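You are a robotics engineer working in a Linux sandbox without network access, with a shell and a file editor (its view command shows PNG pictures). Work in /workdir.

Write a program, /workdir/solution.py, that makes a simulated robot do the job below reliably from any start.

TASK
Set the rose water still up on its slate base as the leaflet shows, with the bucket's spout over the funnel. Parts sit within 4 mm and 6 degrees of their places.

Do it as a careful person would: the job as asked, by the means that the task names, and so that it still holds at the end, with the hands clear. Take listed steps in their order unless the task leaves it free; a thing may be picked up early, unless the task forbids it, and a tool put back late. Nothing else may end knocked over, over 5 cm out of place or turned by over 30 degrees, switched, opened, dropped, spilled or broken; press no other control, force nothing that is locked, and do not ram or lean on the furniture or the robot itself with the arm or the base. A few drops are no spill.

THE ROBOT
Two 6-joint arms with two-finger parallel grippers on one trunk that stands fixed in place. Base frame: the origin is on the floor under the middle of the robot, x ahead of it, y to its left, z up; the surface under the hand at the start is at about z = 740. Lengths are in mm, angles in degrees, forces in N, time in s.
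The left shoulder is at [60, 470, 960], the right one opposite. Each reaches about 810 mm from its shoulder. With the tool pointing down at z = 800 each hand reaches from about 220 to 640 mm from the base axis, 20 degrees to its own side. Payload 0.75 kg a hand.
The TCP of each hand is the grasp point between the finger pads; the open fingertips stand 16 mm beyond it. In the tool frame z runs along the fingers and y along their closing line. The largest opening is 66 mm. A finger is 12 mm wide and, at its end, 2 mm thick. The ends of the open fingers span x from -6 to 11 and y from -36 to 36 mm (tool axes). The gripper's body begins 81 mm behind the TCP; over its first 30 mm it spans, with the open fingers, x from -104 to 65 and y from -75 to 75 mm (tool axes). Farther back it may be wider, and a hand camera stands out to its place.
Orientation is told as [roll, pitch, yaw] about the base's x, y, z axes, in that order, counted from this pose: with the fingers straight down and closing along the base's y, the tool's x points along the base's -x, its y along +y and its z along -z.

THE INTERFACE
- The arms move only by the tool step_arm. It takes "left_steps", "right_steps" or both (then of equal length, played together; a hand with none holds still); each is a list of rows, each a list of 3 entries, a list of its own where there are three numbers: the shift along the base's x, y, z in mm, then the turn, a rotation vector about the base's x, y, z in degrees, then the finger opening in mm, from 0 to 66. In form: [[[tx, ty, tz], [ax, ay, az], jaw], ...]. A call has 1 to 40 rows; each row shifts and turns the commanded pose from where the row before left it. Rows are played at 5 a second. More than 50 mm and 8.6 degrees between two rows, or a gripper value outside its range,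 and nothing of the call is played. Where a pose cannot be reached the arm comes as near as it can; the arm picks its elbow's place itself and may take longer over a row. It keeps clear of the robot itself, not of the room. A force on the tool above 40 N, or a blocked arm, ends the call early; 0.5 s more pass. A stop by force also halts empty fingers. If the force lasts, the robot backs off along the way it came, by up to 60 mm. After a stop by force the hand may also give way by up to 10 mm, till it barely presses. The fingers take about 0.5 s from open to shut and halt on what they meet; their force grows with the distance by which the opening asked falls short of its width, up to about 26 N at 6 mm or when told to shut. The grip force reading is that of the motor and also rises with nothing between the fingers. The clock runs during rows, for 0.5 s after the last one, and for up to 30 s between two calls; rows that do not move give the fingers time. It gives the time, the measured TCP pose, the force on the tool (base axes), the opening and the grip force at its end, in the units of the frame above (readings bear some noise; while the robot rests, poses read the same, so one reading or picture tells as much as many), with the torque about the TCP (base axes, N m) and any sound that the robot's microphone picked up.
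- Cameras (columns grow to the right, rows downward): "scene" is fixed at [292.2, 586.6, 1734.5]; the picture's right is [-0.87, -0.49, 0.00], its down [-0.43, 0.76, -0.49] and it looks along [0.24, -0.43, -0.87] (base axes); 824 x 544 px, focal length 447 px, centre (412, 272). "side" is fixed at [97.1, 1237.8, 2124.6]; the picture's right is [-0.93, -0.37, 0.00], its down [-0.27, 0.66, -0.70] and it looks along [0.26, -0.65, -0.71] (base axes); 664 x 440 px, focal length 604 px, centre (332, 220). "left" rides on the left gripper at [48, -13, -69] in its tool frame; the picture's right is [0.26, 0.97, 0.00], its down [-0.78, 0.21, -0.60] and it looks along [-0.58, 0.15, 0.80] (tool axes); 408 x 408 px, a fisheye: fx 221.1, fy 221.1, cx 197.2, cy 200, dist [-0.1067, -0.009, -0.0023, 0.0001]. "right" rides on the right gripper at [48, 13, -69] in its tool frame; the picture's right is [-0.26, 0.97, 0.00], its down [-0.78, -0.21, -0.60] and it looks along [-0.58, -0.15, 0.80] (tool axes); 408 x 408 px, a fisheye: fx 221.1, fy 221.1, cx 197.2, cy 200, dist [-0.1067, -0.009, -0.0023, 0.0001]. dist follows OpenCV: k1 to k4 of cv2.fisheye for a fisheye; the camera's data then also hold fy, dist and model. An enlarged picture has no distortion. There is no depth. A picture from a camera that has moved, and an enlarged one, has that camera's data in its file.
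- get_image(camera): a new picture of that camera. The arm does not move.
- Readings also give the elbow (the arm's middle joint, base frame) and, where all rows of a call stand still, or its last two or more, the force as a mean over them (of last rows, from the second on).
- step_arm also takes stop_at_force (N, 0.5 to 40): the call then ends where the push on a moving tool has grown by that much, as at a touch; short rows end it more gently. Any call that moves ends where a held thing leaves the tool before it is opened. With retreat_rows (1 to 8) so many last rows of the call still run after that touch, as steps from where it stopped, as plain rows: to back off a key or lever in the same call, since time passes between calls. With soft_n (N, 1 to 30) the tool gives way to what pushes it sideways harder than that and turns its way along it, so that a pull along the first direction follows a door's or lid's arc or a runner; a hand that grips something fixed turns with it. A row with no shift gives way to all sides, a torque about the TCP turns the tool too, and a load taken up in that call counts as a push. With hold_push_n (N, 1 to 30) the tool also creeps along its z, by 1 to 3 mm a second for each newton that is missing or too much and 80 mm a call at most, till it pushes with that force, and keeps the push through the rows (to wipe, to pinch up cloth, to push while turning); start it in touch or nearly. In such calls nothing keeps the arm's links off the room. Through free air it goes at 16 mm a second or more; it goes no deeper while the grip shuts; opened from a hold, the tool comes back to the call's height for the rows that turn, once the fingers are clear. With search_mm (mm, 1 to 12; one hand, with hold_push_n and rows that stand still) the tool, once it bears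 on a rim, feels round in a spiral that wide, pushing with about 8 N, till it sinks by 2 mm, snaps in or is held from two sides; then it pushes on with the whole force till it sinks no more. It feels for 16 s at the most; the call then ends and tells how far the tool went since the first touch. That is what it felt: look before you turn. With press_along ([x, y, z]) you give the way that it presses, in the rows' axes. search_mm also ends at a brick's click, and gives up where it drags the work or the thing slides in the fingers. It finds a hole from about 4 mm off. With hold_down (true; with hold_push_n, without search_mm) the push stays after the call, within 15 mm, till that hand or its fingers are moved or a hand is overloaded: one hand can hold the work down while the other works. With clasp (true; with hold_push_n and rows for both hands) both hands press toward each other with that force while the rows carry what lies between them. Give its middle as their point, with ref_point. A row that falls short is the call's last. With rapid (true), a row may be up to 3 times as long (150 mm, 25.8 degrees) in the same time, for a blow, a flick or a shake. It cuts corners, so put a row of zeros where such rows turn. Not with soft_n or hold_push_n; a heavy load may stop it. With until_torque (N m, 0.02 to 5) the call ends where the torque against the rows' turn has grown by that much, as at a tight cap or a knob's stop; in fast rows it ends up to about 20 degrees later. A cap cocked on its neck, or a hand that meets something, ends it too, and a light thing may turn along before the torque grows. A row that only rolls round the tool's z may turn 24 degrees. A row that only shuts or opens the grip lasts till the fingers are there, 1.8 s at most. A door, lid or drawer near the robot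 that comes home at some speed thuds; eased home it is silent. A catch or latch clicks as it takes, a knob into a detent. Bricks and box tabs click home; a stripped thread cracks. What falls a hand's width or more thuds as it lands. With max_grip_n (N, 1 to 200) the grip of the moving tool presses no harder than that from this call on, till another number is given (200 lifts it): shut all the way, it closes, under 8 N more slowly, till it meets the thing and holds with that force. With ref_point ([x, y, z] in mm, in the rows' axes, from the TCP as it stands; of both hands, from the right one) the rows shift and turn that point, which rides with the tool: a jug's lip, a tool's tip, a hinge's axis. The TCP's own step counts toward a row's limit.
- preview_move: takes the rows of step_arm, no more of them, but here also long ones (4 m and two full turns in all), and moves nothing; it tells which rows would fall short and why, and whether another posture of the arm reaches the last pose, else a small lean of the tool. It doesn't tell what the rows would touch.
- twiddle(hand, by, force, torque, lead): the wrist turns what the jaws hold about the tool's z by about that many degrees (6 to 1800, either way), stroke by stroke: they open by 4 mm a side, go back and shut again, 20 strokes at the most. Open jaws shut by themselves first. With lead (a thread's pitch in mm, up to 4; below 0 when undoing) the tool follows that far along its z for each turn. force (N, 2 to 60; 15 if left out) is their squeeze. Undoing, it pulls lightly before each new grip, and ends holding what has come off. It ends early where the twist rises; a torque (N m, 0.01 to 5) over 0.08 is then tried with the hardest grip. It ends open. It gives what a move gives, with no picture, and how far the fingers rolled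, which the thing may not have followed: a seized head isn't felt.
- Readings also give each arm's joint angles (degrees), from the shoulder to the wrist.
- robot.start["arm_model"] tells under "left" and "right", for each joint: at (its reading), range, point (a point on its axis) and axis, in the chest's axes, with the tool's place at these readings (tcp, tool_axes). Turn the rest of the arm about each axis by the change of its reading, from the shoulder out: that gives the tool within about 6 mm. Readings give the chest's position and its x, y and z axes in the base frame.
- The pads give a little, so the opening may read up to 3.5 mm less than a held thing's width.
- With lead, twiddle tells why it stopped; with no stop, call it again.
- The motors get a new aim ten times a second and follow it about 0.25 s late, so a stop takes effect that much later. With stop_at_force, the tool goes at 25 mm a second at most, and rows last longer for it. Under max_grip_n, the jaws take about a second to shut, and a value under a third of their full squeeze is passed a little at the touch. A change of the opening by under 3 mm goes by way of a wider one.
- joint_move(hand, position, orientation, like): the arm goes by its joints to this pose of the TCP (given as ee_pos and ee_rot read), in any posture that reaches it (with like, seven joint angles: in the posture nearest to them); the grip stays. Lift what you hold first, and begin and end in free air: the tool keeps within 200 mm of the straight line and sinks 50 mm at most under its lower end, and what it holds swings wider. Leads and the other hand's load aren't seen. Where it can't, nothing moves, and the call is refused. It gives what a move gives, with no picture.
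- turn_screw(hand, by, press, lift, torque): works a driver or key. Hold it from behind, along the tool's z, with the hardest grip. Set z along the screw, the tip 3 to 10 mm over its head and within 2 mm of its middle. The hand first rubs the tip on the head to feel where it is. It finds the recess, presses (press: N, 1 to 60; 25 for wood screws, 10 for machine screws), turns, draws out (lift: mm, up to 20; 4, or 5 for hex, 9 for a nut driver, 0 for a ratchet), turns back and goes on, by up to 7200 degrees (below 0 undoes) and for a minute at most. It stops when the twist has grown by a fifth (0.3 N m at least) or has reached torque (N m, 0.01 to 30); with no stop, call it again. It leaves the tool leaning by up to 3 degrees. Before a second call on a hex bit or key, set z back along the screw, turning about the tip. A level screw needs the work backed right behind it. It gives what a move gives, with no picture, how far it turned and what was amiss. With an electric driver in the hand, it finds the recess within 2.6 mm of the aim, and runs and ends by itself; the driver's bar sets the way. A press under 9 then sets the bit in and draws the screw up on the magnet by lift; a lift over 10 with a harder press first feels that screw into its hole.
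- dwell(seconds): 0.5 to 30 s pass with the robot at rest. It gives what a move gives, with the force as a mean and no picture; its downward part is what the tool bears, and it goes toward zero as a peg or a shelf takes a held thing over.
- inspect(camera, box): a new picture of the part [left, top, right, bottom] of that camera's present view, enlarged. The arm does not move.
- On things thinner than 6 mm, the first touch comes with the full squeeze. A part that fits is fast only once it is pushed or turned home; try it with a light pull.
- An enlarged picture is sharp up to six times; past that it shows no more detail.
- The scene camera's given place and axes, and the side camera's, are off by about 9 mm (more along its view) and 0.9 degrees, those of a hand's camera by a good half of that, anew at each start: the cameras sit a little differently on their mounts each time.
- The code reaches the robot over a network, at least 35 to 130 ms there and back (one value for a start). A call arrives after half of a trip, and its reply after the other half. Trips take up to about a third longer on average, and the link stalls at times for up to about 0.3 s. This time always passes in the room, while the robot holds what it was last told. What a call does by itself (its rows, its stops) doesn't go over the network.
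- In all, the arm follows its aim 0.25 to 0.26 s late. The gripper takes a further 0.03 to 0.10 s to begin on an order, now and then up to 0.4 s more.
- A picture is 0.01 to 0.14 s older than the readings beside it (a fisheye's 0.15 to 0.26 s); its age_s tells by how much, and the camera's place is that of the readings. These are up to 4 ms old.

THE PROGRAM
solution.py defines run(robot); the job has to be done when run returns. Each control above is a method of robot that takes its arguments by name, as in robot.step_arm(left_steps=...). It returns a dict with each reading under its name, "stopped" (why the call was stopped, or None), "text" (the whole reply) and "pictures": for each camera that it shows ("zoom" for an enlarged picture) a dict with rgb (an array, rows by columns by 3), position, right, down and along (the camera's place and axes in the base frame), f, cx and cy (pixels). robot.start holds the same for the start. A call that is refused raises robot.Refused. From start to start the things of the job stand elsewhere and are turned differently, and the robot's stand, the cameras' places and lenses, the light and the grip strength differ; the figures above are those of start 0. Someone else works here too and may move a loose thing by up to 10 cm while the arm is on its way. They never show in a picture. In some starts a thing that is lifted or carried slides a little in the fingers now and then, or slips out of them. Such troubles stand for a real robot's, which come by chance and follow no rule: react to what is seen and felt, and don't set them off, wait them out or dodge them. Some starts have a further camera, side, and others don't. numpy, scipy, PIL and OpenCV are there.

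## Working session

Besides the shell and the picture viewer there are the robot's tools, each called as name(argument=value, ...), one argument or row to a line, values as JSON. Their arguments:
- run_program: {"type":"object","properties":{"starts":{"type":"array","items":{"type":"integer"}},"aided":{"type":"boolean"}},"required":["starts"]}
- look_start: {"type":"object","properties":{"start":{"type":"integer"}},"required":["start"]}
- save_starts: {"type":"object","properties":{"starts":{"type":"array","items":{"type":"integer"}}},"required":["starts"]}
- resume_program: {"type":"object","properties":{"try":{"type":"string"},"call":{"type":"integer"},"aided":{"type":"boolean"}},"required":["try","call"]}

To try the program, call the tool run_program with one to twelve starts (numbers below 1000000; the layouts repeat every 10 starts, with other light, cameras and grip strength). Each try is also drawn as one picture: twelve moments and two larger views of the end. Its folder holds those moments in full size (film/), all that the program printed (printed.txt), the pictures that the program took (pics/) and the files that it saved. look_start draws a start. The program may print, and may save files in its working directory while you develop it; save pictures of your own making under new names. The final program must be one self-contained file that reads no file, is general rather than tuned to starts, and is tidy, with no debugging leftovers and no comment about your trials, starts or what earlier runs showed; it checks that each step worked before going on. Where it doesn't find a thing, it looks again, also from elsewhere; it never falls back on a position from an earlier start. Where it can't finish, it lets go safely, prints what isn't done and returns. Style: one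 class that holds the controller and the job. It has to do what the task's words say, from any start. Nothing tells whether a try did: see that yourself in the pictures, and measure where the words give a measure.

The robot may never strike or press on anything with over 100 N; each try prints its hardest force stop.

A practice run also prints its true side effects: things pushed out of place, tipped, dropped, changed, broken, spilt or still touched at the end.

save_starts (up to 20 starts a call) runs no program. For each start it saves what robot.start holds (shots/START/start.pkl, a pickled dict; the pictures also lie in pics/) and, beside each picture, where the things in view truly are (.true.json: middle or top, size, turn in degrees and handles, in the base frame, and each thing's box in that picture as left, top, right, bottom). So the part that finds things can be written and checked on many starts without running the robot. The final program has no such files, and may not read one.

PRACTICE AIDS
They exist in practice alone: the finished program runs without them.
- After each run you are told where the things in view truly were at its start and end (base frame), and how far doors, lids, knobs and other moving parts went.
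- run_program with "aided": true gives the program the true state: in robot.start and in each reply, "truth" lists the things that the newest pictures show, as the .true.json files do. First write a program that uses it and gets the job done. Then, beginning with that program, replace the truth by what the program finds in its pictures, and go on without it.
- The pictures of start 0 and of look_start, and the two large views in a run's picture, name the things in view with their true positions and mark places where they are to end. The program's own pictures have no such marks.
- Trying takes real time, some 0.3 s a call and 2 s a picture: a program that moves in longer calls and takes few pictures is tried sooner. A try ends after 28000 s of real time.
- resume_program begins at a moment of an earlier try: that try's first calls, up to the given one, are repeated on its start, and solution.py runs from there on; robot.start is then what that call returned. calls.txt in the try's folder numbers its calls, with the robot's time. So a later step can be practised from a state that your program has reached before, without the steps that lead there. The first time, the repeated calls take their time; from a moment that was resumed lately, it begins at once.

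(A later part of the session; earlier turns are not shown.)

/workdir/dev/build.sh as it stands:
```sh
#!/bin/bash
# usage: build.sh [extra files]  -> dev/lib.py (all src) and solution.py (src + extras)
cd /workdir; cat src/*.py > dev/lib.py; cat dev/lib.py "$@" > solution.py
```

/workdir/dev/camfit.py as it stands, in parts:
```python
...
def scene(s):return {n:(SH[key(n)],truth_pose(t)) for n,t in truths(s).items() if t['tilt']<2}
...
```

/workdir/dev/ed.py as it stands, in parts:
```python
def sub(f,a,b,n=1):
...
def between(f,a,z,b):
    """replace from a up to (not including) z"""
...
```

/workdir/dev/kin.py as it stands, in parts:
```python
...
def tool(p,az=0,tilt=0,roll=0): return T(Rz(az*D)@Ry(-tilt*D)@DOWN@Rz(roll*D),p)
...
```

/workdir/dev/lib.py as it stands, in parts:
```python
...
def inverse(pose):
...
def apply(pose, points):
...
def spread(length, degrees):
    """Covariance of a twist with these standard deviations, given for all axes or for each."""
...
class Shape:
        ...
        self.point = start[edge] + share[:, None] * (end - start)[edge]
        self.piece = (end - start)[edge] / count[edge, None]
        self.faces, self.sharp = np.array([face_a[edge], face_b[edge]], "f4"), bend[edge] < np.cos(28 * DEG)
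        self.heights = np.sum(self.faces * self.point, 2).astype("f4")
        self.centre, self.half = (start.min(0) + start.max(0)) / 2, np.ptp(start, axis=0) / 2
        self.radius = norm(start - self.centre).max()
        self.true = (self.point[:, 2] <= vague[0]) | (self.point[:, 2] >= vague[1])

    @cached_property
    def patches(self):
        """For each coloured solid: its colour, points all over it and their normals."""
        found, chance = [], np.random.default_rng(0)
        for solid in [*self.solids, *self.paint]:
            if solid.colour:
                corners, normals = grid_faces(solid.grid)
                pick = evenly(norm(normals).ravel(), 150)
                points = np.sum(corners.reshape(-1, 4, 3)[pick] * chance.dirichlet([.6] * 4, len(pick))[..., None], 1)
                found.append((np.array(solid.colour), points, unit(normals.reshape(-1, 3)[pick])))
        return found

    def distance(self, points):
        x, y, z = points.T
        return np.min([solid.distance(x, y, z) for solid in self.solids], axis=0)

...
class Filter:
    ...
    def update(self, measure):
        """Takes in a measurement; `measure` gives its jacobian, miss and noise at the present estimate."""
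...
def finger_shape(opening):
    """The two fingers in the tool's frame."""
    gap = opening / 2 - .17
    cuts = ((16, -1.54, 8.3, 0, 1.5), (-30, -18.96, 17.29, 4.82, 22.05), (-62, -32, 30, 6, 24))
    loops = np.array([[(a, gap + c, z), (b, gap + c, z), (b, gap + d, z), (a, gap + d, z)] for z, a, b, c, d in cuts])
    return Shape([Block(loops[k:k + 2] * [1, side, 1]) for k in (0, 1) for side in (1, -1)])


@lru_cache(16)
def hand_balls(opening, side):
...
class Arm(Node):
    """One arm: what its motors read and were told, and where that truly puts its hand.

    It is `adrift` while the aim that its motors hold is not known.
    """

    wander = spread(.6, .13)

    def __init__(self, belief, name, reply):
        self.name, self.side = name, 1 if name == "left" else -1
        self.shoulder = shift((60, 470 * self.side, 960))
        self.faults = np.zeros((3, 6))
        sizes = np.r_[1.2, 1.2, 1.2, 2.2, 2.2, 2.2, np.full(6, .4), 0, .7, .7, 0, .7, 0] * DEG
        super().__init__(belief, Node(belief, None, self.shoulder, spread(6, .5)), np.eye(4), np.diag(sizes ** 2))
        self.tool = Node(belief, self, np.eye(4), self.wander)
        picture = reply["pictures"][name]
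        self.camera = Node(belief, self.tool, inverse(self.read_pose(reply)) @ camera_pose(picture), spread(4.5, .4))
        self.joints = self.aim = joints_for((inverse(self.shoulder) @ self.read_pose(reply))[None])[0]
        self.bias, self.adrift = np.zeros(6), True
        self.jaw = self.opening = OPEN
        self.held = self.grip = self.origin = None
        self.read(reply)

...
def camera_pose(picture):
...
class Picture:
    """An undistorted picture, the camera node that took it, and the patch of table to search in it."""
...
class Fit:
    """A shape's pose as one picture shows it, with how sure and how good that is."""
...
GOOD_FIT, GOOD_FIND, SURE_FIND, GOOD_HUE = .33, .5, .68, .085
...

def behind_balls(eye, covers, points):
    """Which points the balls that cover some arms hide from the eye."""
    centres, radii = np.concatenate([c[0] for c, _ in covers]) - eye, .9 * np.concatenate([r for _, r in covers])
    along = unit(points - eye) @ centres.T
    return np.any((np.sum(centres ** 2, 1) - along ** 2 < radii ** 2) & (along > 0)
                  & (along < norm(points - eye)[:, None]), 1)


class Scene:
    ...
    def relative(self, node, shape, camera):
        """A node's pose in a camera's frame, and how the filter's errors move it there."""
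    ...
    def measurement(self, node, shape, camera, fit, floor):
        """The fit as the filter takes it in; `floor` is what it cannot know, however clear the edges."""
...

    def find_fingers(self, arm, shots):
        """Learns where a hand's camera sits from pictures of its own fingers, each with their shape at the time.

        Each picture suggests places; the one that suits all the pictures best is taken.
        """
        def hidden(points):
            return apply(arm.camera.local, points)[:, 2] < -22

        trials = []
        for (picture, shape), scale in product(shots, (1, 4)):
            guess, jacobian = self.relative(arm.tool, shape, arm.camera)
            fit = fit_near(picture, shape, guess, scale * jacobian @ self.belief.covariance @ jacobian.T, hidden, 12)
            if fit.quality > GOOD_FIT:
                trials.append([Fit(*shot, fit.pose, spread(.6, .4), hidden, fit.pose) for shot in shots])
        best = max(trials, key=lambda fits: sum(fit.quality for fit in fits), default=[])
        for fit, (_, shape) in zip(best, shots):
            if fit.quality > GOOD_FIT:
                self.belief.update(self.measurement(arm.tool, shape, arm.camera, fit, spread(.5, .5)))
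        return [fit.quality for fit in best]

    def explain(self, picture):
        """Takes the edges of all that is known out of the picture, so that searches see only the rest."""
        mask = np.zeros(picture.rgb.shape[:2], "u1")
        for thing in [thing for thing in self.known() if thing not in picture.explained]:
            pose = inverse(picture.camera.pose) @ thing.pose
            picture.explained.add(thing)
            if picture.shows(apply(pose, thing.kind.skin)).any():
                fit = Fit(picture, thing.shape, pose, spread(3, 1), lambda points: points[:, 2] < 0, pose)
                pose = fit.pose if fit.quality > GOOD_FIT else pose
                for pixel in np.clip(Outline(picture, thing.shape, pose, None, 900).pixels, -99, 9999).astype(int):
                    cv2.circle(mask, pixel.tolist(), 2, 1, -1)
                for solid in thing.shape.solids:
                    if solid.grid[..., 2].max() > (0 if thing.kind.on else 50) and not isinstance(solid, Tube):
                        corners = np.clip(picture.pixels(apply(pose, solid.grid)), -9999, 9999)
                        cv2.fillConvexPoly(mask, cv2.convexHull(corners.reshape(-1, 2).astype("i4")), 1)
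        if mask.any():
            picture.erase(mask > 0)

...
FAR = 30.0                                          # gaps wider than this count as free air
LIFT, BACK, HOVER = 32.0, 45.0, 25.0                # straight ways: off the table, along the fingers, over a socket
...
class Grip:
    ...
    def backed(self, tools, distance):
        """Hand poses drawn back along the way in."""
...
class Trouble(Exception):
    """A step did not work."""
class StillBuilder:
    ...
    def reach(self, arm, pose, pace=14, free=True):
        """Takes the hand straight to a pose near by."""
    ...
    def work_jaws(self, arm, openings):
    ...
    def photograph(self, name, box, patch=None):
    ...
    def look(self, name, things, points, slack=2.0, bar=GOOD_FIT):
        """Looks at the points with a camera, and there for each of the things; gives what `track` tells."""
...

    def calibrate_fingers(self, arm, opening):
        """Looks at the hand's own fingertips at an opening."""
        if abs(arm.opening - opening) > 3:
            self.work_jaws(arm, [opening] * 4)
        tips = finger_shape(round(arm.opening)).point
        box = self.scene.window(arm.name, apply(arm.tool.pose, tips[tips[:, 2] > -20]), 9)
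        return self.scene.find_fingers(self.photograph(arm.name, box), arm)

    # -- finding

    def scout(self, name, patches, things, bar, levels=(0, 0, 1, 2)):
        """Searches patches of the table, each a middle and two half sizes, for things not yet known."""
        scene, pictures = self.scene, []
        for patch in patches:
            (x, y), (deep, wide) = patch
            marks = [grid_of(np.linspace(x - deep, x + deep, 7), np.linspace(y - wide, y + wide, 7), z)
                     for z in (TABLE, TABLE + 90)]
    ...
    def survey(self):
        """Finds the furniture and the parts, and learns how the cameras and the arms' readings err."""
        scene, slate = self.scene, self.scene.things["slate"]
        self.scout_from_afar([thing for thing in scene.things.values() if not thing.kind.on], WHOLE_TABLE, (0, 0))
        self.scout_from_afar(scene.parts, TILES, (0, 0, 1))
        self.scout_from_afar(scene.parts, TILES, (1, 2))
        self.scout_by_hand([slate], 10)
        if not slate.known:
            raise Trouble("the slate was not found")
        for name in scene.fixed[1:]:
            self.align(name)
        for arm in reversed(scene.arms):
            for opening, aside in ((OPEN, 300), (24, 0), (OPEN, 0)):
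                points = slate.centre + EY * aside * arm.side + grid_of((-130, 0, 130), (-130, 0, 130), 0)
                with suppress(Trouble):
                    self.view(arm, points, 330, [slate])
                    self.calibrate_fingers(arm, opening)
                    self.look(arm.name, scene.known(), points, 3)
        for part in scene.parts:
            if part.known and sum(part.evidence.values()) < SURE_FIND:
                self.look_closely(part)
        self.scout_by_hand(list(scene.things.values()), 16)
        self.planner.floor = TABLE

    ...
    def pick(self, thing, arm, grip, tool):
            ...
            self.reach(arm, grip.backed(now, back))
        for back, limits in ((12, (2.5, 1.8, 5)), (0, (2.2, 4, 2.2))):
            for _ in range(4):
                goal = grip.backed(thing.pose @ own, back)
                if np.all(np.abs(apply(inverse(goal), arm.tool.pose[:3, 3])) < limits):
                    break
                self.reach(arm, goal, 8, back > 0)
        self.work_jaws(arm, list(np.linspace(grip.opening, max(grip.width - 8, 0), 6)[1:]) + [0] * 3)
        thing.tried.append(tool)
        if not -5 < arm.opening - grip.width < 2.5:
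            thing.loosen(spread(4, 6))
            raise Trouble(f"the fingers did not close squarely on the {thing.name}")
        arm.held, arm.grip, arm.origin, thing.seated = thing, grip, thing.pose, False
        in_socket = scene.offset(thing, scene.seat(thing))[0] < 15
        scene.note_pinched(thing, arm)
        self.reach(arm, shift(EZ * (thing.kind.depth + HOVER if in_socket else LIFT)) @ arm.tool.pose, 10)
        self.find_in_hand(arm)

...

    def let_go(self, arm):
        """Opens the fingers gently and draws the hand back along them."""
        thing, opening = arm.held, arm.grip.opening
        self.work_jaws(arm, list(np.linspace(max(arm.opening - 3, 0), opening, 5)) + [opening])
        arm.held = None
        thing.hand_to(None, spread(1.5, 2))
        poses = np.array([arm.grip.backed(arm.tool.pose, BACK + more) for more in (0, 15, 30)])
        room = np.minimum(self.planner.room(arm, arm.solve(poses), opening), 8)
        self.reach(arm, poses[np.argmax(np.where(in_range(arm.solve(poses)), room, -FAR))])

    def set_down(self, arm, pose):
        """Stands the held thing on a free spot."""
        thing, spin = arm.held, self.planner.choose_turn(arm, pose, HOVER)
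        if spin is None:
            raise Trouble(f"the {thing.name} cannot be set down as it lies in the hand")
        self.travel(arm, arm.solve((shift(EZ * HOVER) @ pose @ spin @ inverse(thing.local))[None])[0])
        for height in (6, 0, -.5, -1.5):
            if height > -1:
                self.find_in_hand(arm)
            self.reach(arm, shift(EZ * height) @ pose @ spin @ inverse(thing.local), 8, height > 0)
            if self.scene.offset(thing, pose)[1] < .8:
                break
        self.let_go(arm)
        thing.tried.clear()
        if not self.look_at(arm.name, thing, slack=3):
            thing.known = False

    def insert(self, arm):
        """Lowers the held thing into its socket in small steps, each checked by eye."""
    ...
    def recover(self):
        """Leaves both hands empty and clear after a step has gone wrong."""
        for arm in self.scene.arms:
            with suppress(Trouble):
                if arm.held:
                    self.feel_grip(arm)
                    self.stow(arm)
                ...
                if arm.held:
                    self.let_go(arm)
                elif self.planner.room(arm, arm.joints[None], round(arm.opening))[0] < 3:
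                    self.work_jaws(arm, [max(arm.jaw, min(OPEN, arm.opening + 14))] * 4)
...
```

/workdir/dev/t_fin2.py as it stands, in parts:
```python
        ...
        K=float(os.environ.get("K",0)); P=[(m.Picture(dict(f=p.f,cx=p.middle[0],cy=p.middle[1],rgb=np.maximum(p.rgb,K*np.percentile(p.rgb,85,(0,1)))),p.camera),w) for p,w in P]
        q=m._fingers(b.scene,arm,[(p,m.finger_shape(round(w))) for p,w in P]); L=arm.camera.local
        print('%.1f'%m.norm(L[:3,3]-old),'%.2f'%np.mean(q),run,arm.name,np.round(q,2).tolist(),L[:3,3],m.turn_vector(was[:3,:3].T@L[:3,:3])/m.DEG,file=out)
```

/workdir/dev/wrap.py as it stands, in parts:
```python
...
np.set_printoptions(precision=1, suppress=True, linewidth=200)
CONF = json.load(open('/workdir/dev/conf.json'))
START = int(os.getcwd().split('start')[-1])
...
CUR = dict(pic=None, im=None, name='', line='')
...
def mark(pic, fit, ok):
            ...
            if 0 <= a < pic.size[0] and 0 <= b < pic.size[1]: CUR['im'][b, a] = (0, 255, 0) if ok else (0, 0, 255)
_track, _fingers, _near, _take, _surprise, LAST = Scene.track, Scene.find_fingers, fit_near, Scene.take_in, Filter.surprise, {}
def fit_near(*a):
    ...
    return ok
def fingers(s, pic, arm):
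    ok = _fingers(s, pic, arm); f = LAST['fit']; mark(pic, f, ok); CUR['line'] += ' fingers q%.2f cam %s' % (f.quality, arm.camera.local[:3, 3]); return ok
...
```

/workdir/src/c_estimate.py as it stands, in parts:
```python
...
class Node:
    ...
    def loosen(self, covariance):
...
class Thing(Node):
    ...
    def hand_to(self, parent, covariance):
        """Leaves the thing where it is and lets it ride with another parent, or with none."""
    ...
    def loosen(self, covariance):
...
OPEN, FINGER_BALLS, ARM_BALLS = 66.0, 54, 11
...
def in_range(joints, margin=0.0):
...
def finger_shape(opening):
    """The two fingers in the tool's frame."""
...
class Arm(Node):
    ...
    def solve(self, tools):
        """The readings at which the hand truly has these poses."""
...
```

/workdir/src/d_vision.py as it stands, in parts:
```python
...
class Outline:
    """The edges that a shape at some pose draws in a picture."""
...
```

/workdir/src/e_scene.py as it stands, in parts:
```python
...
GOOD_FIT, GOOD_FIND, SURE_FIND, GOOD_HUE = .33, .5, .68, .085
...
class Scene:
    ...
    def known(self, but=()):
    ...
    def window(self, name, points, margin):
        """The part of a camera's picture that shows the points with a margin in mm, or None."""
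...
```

View /workdir/view/a.png

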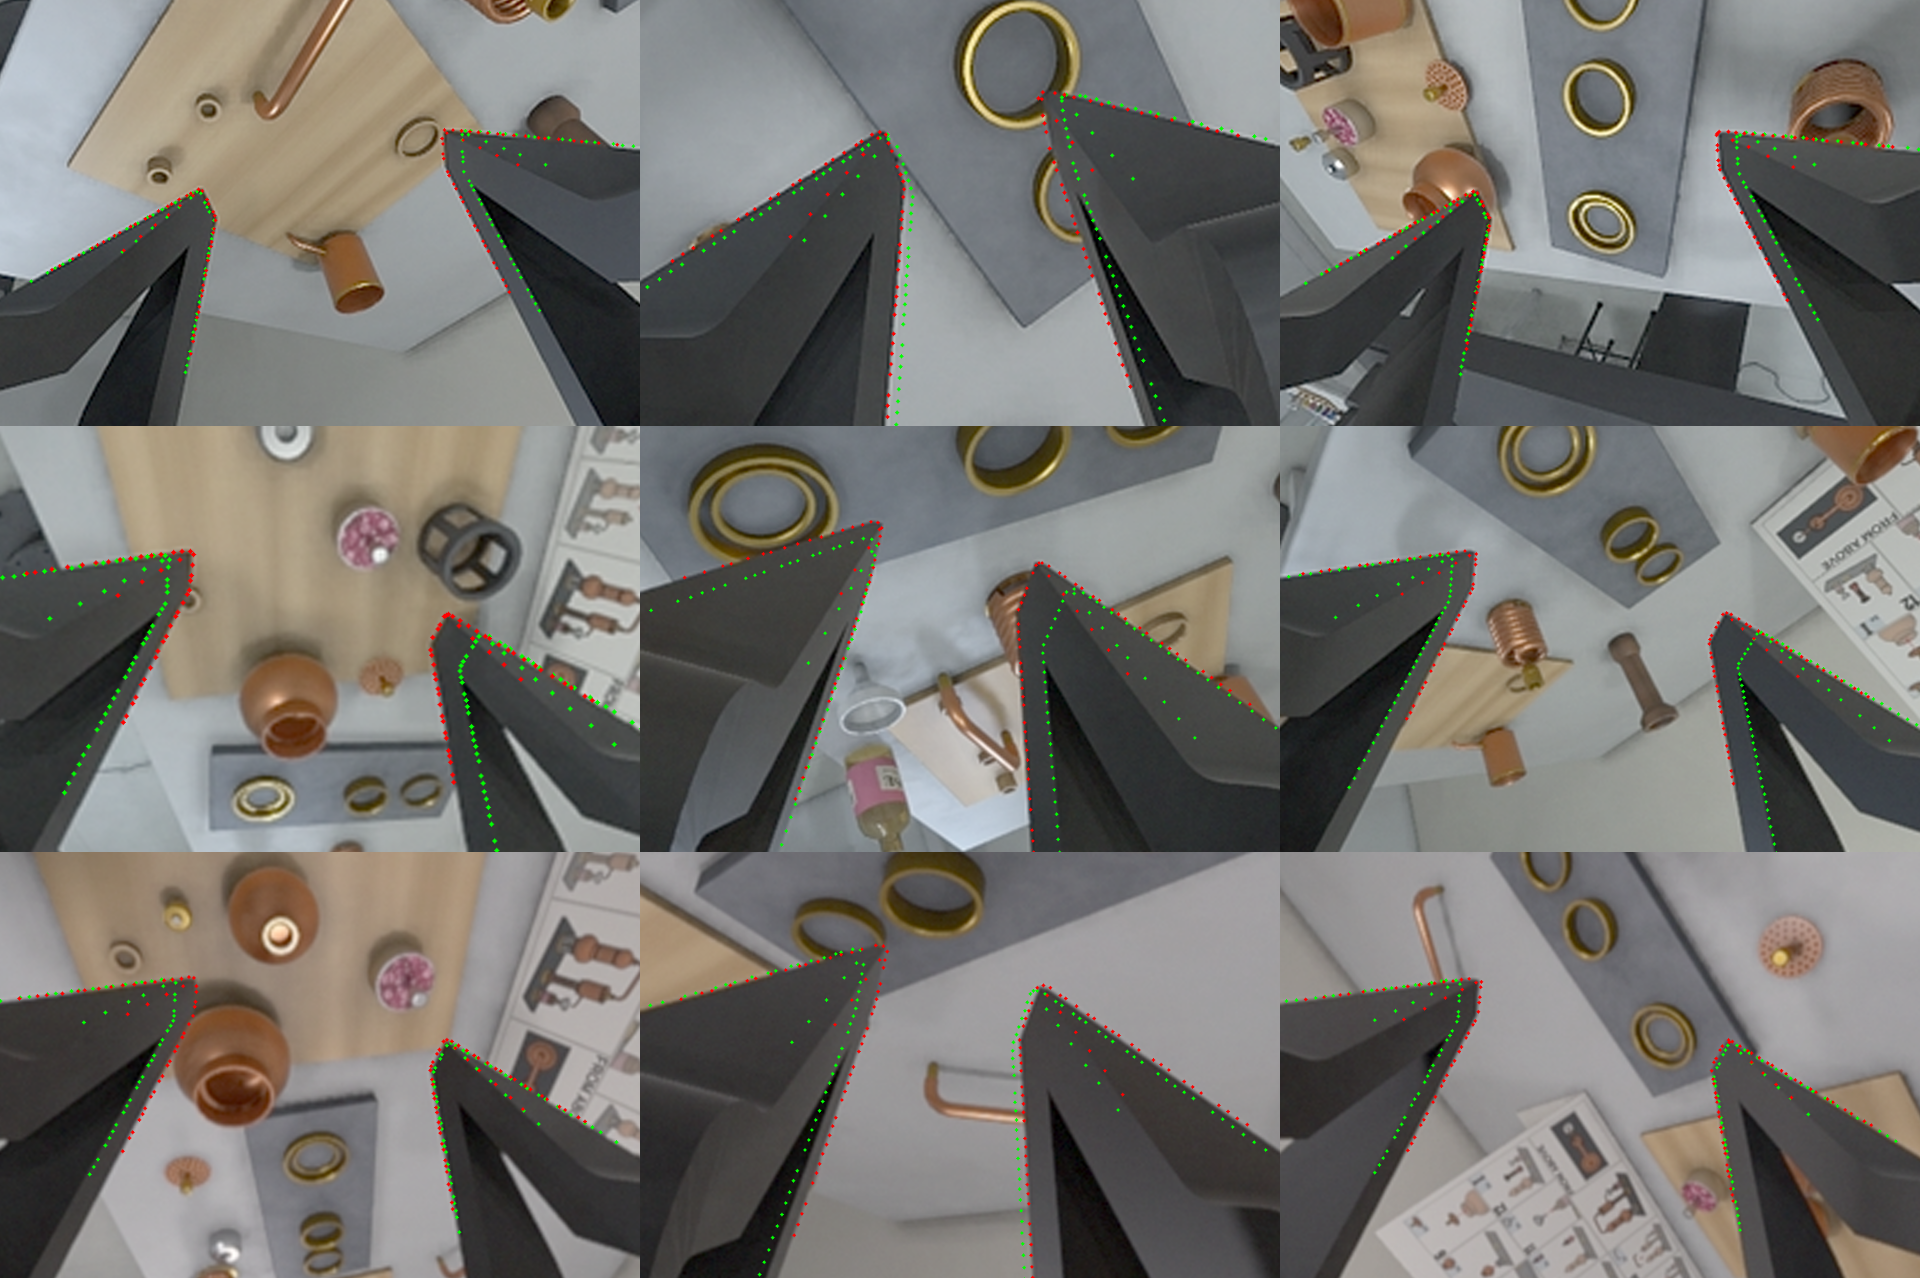

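```bash
cd /workdir; python - <<'E'
import sys; sys.path.insert(0,'/workdir/dev')
from ed import *
between('e','    def find_fingers','    def explain','''    def find_fingers(self, arm, shots):
        """Learns where a hand's camera sits from pictures of its own fingers, each with their shape at the time.

        Each silhouette suggests places; the one that suits all the pictures best is taken, if it suits them well.
        """
        trials = []
        for (picture, shape), scale in product(shots, (1, 3)):
            guess, jacobian = self.relative(arm.tool, shape, arm.camera)
            leeway = scale * jacobian @ self.belief.covariance @ jacobian.T
            fit = fit_near(picture.silhouettes, shape, guess, leeway, behind_eye, 12)
            if fit.quality > 0:
                trials.append([Fit(*shot, fit.pose, spread(1.5, .5), behind_eye, fit.pose) for shot in shots])
        best = max(trials, key=lambda fits: sum(fit.quality for fit in fits), default=[])
        good = [(fit, shape) for fit, (_, shape) in zip(best, shots) if fit.quality > SURE_FIND]
        for fit, shape in good if len(good) > 1 else ():
            self.belief.update(self.measurement(arm.tool, shape, arm.camera, fit, spread(.5, .5)))
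        return [fit.quality for fit in best], sorted({round(np.mean([f.quality for f in t]), 2).item() for t in trials})

''')
sub('e',"lambda points: points[:, 2] < 0, pose)","behind_eye, pose)")
sub('e',"def behind_balls",'''def behind_eye(points):
    return points[:, 2] < 0


def behind_balls''')
sub('c',"for side in (1, -1)])\n\n\n@lru_cache(16)","for side in (1, -1)], vague=(-99, -22))\n\n\n@lru_cache(16)")
sub('c',"camera_pose(picture), spread(4.5, .4))","camera_pose(picture), self.mounting)")
sub('c',"    wander = spread(.6, .13)","    wander, mounting = spread(.6, .13), spread((4, 4, 7), .4)")
sub('d','''    @cached_property
    def edges(self):''','''    @cached_property
    def silhouettes(self):
        """The picture with all dark tones made one."""
        rgb = np.maximum(self.rgb - .5 * np.percentile(self.rgb, 85, (0, 1)), 0) + 15
        return Picture({"f": self.f, "cx": self.middle[0], "cy": self.middle[1], "rgb": rgb}, self.camera)

    @cached_property
    def edges(self):''')
E
dev/build.sh dev/wrap.py; cd dev; export OMP_NUM_THREADS=1 OPENBLAS_NUM_THREADS=1
sed -i '/K=float/d; s/q=m._fingers/q,al=m._fingers/; s|/m.DEG,file=out|/m.DEG,(m.inverse(was)@L)[:3,3],al,file=out|' t_fin2.py; time timeout 300 python t_fin2.py; wc -l /tmp/fin2.txt; sort -rn /tmp/fin2.txt | head -10; echo; sort -k2 -n /tmp/fin2.txt | head -10; python - <<'E'
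import re,numpy as np
R=[re.findall(r'\[([^\]]*)\]',l) for l in open('/tmp/fin2.txt')]
for i in (2,3):
    A=np.array([r[i].split() for r in R],float); print(A.mean(0),A.std(0),np.abs(A).max(0))
E
```

```text
140 /tmp/fin2.txt
13.1 0.84 027_start165 right [0.87, 0.84, 0.8] [ 52.9  13.1 -80.3] [ 0.1 -0.2 -0.4] [ -0.4   2.3 -16. ] [0.83, 0.84]
13.0 0.82 037_start47327 right [0.86, 0.77, 0.83] [ 50.2  12.2 -78.8] [-0.3 -0.1 -0.4] [-0.5  3.  -8.8] [0.82]
9.2 0.85 033_start206 right [0.9, 0.85, 0.79] [ 47.6  10.5 -78.4] [ 0.2 -0.1  0.6] [-1.2  7.6 -6.4] [0.85]
8.7 0.82 027_start167 left [0.78, 0.82, 0.86] [ 54.5 -13.9 -79.7] [-0.1 -0.1 -0.1] [  0.8   1.3 -26.7] [0.82]
8.3 0.79 033_start203 left [0.76, 0.79, 0.82] [ 54.  -11.8 -79.5] [-0.   0.1 -0.2] [  2.4   1.1 -11.5] [0.79]
8.1 0.83 033_start204 left [0.82, 0.81, 0.85] [ 54.5 -13.3 -79.4] [-0.   0.  -0.4] [  0.7   0.8 -14.9] [0.82, 0.83]
7.6 0.80 027_start172 right [0.86, 0.76, 0.78] [ 55.2  13.7 -78.7] [ 0.3 -0.5  0. ] [ -0.2  -0.9 -11.8] [0.79, 0.8]
0.6 0.74 035_start225 left [0.77, 0.77, 0.66] [ 45.1 -13.  -72.9] [-0.4  0.1  0. ] [-0.9  4.3 -0.8] [0.73, 0.74]
0.5 0.82 027_start166 right [0.85, 0.85, 0.77] [ 47.4  13.9 -66.5] [-0.2  0.1  0. ] [ 1.8 -2.4  2.8] [0.82]
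0.5 0.79 027_start170 right [0.85, 0.73, 0.79] [ 53.7  18.6 -74.3] [0.1 0.  0.4] [ 3.8 -3.8 -7.7] [0.78, 0.79]

0.1 0.73 034_start212 right [0.71, 0.75, 0.74] [ 51.6  10.1 -61.2] [ 0.1  0.1 -0.1] [-4.  -7.3  5.7] [0.73]
0.3 0.74 032_start195 right [0.83, 0.66, 0.73] [ 38.9  17.8 -67.1] [ 0.1  0.  -0.2] [7.6 4.3 7. ] [0.74]
0.6 0.74 035_start225 left [0.77, 0.77, 0.66] [ 45.1 -13.  -72.9] [-0.4  0.1  0. ] [-0.9  4.3 -0.8] [0.73, 0.74]
0.3 0.75 027_start165 left [0.75, 0.76, 0.73] [ 49.7 -10.2 -73.1] [ 0.1  0.2 -0. ] [ 2.9  1.3 -3.6] [0.74, 0.75]
0.3 0.76 032_start194 right [0.8, 0.74, 0.75] [ 45.   14.7 -63. ] [ 0.1  0.1 -0.4] [ 2.4 -2.8  6.6] [0.76]
0.1 0.77 026_start157 right [0.79, 0.77, 0.76] [ 45.6  15.3 -67.3] [ 0.  -0.  -0.2] [ 3.  -0.   3.4] [0.77]
0.1 0.77 033_start210 left [0.71, 0.83, 0.77] [ 47.5  -7.5 -62.9] [-0.  -0.  -0.3] [ 5.2 -2.7  6.3] [0.77]
0.2 0.77 028_start177 right [0.82, 0.74, 0.77] [ 47.   14.5 -73.9] [-0.  -0.3  0.3] [ 1.8  2.9 -2.7] [0.77]
0.1 0.78 026_start155 left [0.77, 0.79, 0.79] [ 49.  -10.7 -68.3] [-0.1  0.   0. ] [ 1.7 -0.8  0.8] [0.77, 0.78]
0.1 0.78 027_start173 left [0.78, 0.76, 0.79] [ 45.1 -15.1 -67. ] [ 0.3  0.2 -0.2] [-3.2 -0.3  3. ] [0.77, 0.78]
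[ 0.09071429 -0.05       -0.03785714] [0.1945311  0.1853568  0.20405456] [0.5 0.5 0.6]
[ 0.09       -0.12428571  1.13642857] [3.07634523 3.03017848 6.66389216] [ 7.8  7.9 26.7]
real	1m4.962s
user	1m5.000s
sys	0m0.964s
```

```bash
cd /workdir; python - <<'E'
import re
print([l.split()[2:4]+re.findall(r'\[([^\]]*)\]',l)[-1:] for l in open('/tmp/fin2.txt') if (lambda a:max(a)-min(a))(eval(l[l.rindex('['):]))>.025])
import sys; sys.path.insert(0,'/workdir/dev')
from ed import *
sub('c',"spread((4, 4, 7), .4)","spread((3.5, 3.5, 7.5), .4)")
sub('e',"""        good = [(fit, shape) for fit, (_, shape) in zip(best, shots) if fit.quality > SURE_FIND]
""","""        good = [(fit, shape) for fit, (_, shape) in zip(best, shots) if fit.quality > GOOD_FIND]
""")
sub('e',"        return [fit.quality for fit in best], sorted({round(np.mean([f.quality for f in t]), 2).item() for t in trials})\n","        return len(good) > 1\n")
sub('e','''        """Learns where a hand's camera sits from pictures of its own fingers, each with their shape at the time.

        Each silhouette suggests places; the one that suits all the pictures best is taken, if it suits them well.
''','''        """Whether pictures of a hand's own fingers, each with their shape at the time, show where its camera sits.

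        The silhouettes, which lack the fingers' inner edges, suggest places; the one that suits all pictures is taken.
''')
between('g','    def calibrate_fingers','    # -- finding','''    def calibrate_fingers(self, arm):
        """Looks at the hand's own fingertips at several openings; tells whether they were found."""
        shots = []
        for opening in (24, 45, OPEN):
            self.work_jaws(arm, [opening] * 5)
            shape = finger_shape(round(arm.opening))
            box = self.scene.window(arm.name, apply(arm.tool.pose, shape.point[shape.true]), 10)
            shots.append((self.photograph(arm.name, box), shape))
        return self.scene.find_fingers(arm, shots)

''')
sub('g','''            for opening, aside in ((OPEN, 300), (24, 0), (OPEN, 0)):
''','''            calibrated = False
            for aside in (300, 0, 0):
''')
sub('g','''                    self.calibrate_fingers(arm, opening)
                    self.look(arm.name, scene.known(), points, 3)
''','''                    calibrated = calibrated or self.calibrate_fingers(arm)
                    self.look(arm.name, scene.known(), points, 3)
            if not calibrated and not self.calibrate_fingers(arm):
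                raise Trouble(f"the {arm.name} hand's fingers were not found")
''')
between('g','    def let_go','    def set_down','''    def let_go(self, arm):
        """Opens the fingers gently and draws the hand back the way it came."""
        opening = max(arm.grip.opening, min(OPEN, round(arm.opening + 10)))
        self.work_jaws(arm, list(np.linspace(max(arm.opening - 3, 0), opening, 5)) + [opening])
        if arm.held:
            arm.held.hand_to(None, spread(1.5, 2))
            arm.held = None
        poses = np.array([arm.grip.backed(arm.tool.pose, BACK + more) for more in (0, 15, 30)])
        room = np.minimum(self.planner.room(arm, arm.solve(poses), opening), 8)
        self.reach(arm, poses[np.argmax(np.where(in_range(arm.solve(poses)), room, -FAR))])

''')
sub('g','''        thing.tried.append(tool)
        if not -5 < arm.opening - grip.width < 2.5:
            thing.loosen(spread(4, 6))
''','''        thing.tried.append(tool)
        arm.grip = grip
        if not -5 < arm.opening - grip.width < 2.5:
            thing.loosen(spread(4, 6))
            self.let_go(arm)
''')
sub('g',"arm.held, arm.grip, arm.origin, thing.seated = thing, grip, thing.pose, False","arm.held, arm.origin, thing.seated = thing, thing.pose, False")
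sub('g',"                elif self.planner.room(arm, arm.joints[None], round(arm.opening))[0] < 3:","                elif arm.opening > arm.jaw + 3 or self.planner.room(arm, arm.joints[None], round(arm.opening))[0] < 3:")
between('w','def fingers(s','Scene.track, Scene','''def fingers(s, arm, shots):
    ok = _fingers(s, arm, shots); P = inverse(arm.camera.local)
    for pic, shape in shots:
        f = Fit(pic, shape, P, spread(.3, .1), behind_eye, P); f.outline = Outline(pic, shape, P, behind_eye, 170); mark(pic, f, ok); CUR['line'] += ' fingers q%.2f cam %s' % (f.quality, arm.camera.local[:3, 3])
    return ok
''')
E
grep -n "funnel" runs/037_start1666/log.txt | sed 's/|[^|]*\(slate\|boiler\|cooler\|leaflet\|burner\|wick\|stand\|pot\|sieve\|column\|basket\|dome\|bottle\|pillar\|bucket\|coil\|pipe\)[^|]*//g' | cut -c1-130 | head -60; grep -n "def on_table" -A6 src/e_scene.py; grep -n "def put" -A10 src/c_estimate.py;  sed -n '/def colour_miss/,/^class/p' src/d_vision.py
```

```text
[]
41:  27/  8   0025_scene  | funnel + q0.49 s0.82 x0 d0.3
42:  27/  8 >> found funnel L1 [ 281.9 -364.4  763.2] tilt 60 q0.60 -> True 0.49
81:  63/ 12   0055_right  | funnel - q0.08 s1.00 
83:  64/ 12   0059_left  | funnel - q0.42 s1.00
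84:  64/ 12 >> found funnel L1 [686.6 644.  754.1] tilt 60 q0.39 -> False 0.39
85:  65/ 12   0060_left  | funnel - q0.33 s1.00
86:  65/ 12 >> found funnel L1 [667.5 648.8 754.4] tilt 65 q0.41 -> False 0.41
90:  72/ 14   0064_right  | funnel - q0.17 s1.00
91:  72/ 14 >> found funnel L1 [549.3 -94.4 775.1] tilt 47 q0.39 -> False 0.39
100:  83/ 17   0070_left  | funnel + q0.70 s0.69 x13 d22.9
101:  83/ 17 >> found funnel L2 [550.  173.2 770. ] tilt 27 q0.46 -> True 0.70
115:  83/ 17 funnel [272.1 623.   20.6] tilt 25/63
121:  85/ 17   0071_scene  | funnel - q0.05 s1.00
122:  85/ 17   0072_scene  | funnel - q0.03 s0.98
123:  86/ 17   0073_side  | funnel - q0.04 s0.97
127:  91/ 18   0077_scene  | funnel - q0.43 s0.97
128:  91/ 18 >> found funnel L2 [539.1  16.6 757.4] tilt 48 q0.58 -> False 0.58
142: 110/ 24   0090_scene  | funnel + q0.57 s0.93 x0 d0.2
143: 110/ 24 >> found funnel L1 [ 305.7 -466.5  753.5] tilt 62 q0.57 -> True 0.57
170: 138/ 30   0112_scene  | funnel + q0.60 s0.92 x0 d0.2 
207: 165/ 32   0137_scene  | funnel + q0.45 s0.93 x0 d0.1 
246: 193/ 35   0163_scene  | funnel + q0.60 s0.92 x0 d0.1 
276: 222/ 37   0186_scene  | funnel + q0.58 s0.92 x0 d0.0 
322: 259/ 44   0215_scene  | funnel + q0.60 s0.92 x0 d0.0 
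351: 288/ 45   0240_scene  | funnel + q0.58 s0.92 x0 d0.0 
410: 325/ 50   0278_scene  | funnel + q0.61 s0.92 x0 d0.0 
437: 351/ 51   0301_scene  | funnel + q0.58 s0.92 x0 d0.0 
477: 380/ 53   0328_scene  | funnel + q0.60 s0.92 x0 d0.0 
518: 409/ 57   0354_scene  | funnel + q0.50 s0.62 x4 d0.1 
548: 434/ 58   0377_scene  | funnel + q0.59 s0.92 x0 d0.0 
593: 464/ 60   0406_scene  | funnel + q0.60 s0.92 x0 d0.0 
632: 497/ 63   0432_scene  | funnel + q0.59 s0.92 x0 d0.0 
669: 526/ 64 >> CHECKPOINT funnel call 457
670: 528/ 65 planned funnel ('funnel', None)
671: 528/ 65   0458_scene  | funnel + q0.67 s0.20 x1 d0.0 
672: 528/ 65 >> PICK funnel right width 44 tilt -60 cost 1.2 at [ 307.  -466.4  753.8] q [ -0.4   9.3 146.7   4.9  22.6 -27.9]
676: 533/ 65   0461_right  | funnel + q0.76 s1.00 x2 d0.4
681: 538/ 65   0463_right  | funnel + q0.71 s1.00 x0 d0.0 
682: 538/ 65   0468_right  | funnel + q0.73 s0.92 x0 d0.3
685: 544/ 65   0470_right  | funnel + q0.81 s0.90 x0 d0.1 
687: 544/ 65   0471_scene  | funnel + q0.76 s0.97 x3 d0.8 
689: 545/ 65   0472_side  | funnel + q0.83 s0.97 x1 d0.2 
692: 547/ 65   0474_right  | funnel + q0.80 s0.91 x0 d0.0 
695: 548/ 65   0476_right  | funnel + q0.81 s0.92 x0 d0.0 
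698: 550/ 66   0478_right  | funnel + q0.82 s0.90 x0 d0.0 
701: 553/ 66   0480_right  | funnel + q0.81 s0.91 x0 d0.0 
705: 556/ 66   0483_right  | funnel + q0.82 s0.95 x7 d3.5 
707: 557/ 66   0484_scene  | funnel + q0.84 s0.88 x1 d0.4 
709: 558/ 66   0485_side  | funnel + q0.88 s0.87 x0 d0.1 
729: 571/ 67   0498_right  | funnel + q0.69 s0.29 x1 d0.1
731: 572/ 67   0499_scene  | funnel + q0.78 s0.87 x1 d0.1
733: 573/ 68   0500_side  | funnel + q0.86 s0.87 x0 d0.0
736: 575/ 68   0502_right  | funnel + q0.59 s0.25 x2 d0.0
739: 578/ 68   0504_right  | funnel + q0.57 s0.23 x2 d0.0
742: 581/ 68   0506_right  | funnel + q0.59 s0.22 x1 d0.0
747: 585/ 68   0509_right  | funnel + q0.63 s0.47 x0 d0.0
749: 586/ 69   0510_scene  | funnel + q0.80 s0.87 x1 d0.0
751: 587/ 69   0511_side  | funnel + q0.88 s0.87 x0 d0.0
771: 604/ 70   0526_right  | funnel + q0.79 s0.67 x0 d0.0
773: 605/ 70   0527_scene  | funnel + q0.79 s0.87 x1 d0.0
10:def on_table(places, margin):
11-    return np.all((places[:, :2] > AREA[0] + margin) & (places[:, :2] < AREA[1]), 1)
12-
13-
14-def behind_eye(points):
15-    return points[:, 2] < 0
16-
97:    def put(self, pose, covariance, beside=None, parent=None):
98-        """Believes the thing at the pose, with the errors of the node `beside` and more of its own."""
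99-        self.parent, self.known, self.turn_seen = parent, True, False
100-        self.local = inverse(parent.pose) @ pose if parent else pose
101-        centre = self.centre
102-        rows, back = self.inherited(centre), np.linalg.inv(self.own(centre))
103-        rows = (beside.jacobian(centre) if beside else 0) - rows
104-        self.belief.redefine(self.slot, back @ rows, back @ covariance @ back.T)
105-
106-    def confirm(self, there):
107-        """Takes in whether a close look has left the thing where it was believed."""
    def colour_miss(self, shape, pose, hidden):
        """How far the hues at the shape's place are from its own; nothing very dark passes for a colour."""
        eye, misses, dark = inverse(pose)[:3, 3], [0.0], .6 * np.median(self.rgb[::16, ::16])
        for colour, points, normals in shape.patches:
            points = points[np.sum(unit(eye - points) * normals, 1) > .25]
            points = apply(pose, points[~shape.hides(points, eye, -.3)])
            points = points[self.shows(points) & ~hidden(points)]
            if len(points) >= 8:
                seen = self.rgb[tuple(self.pixels(points).astype(int).T[::-1])].astype(float)
                seen += np.maximum(dark * (colour[0] > GREY[0]) - seen.max(1, keepdims=True), 6)
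                hue, own = np.median(seen / seen.sum(1, keepdims=True), 0) - 1 / 3, colour - 1 / 3
                misses.append(norm(hue - own * np.clip(hue @ own / (own @ own), .75, 1.45)))
        return max(misses)


class Outline:
```

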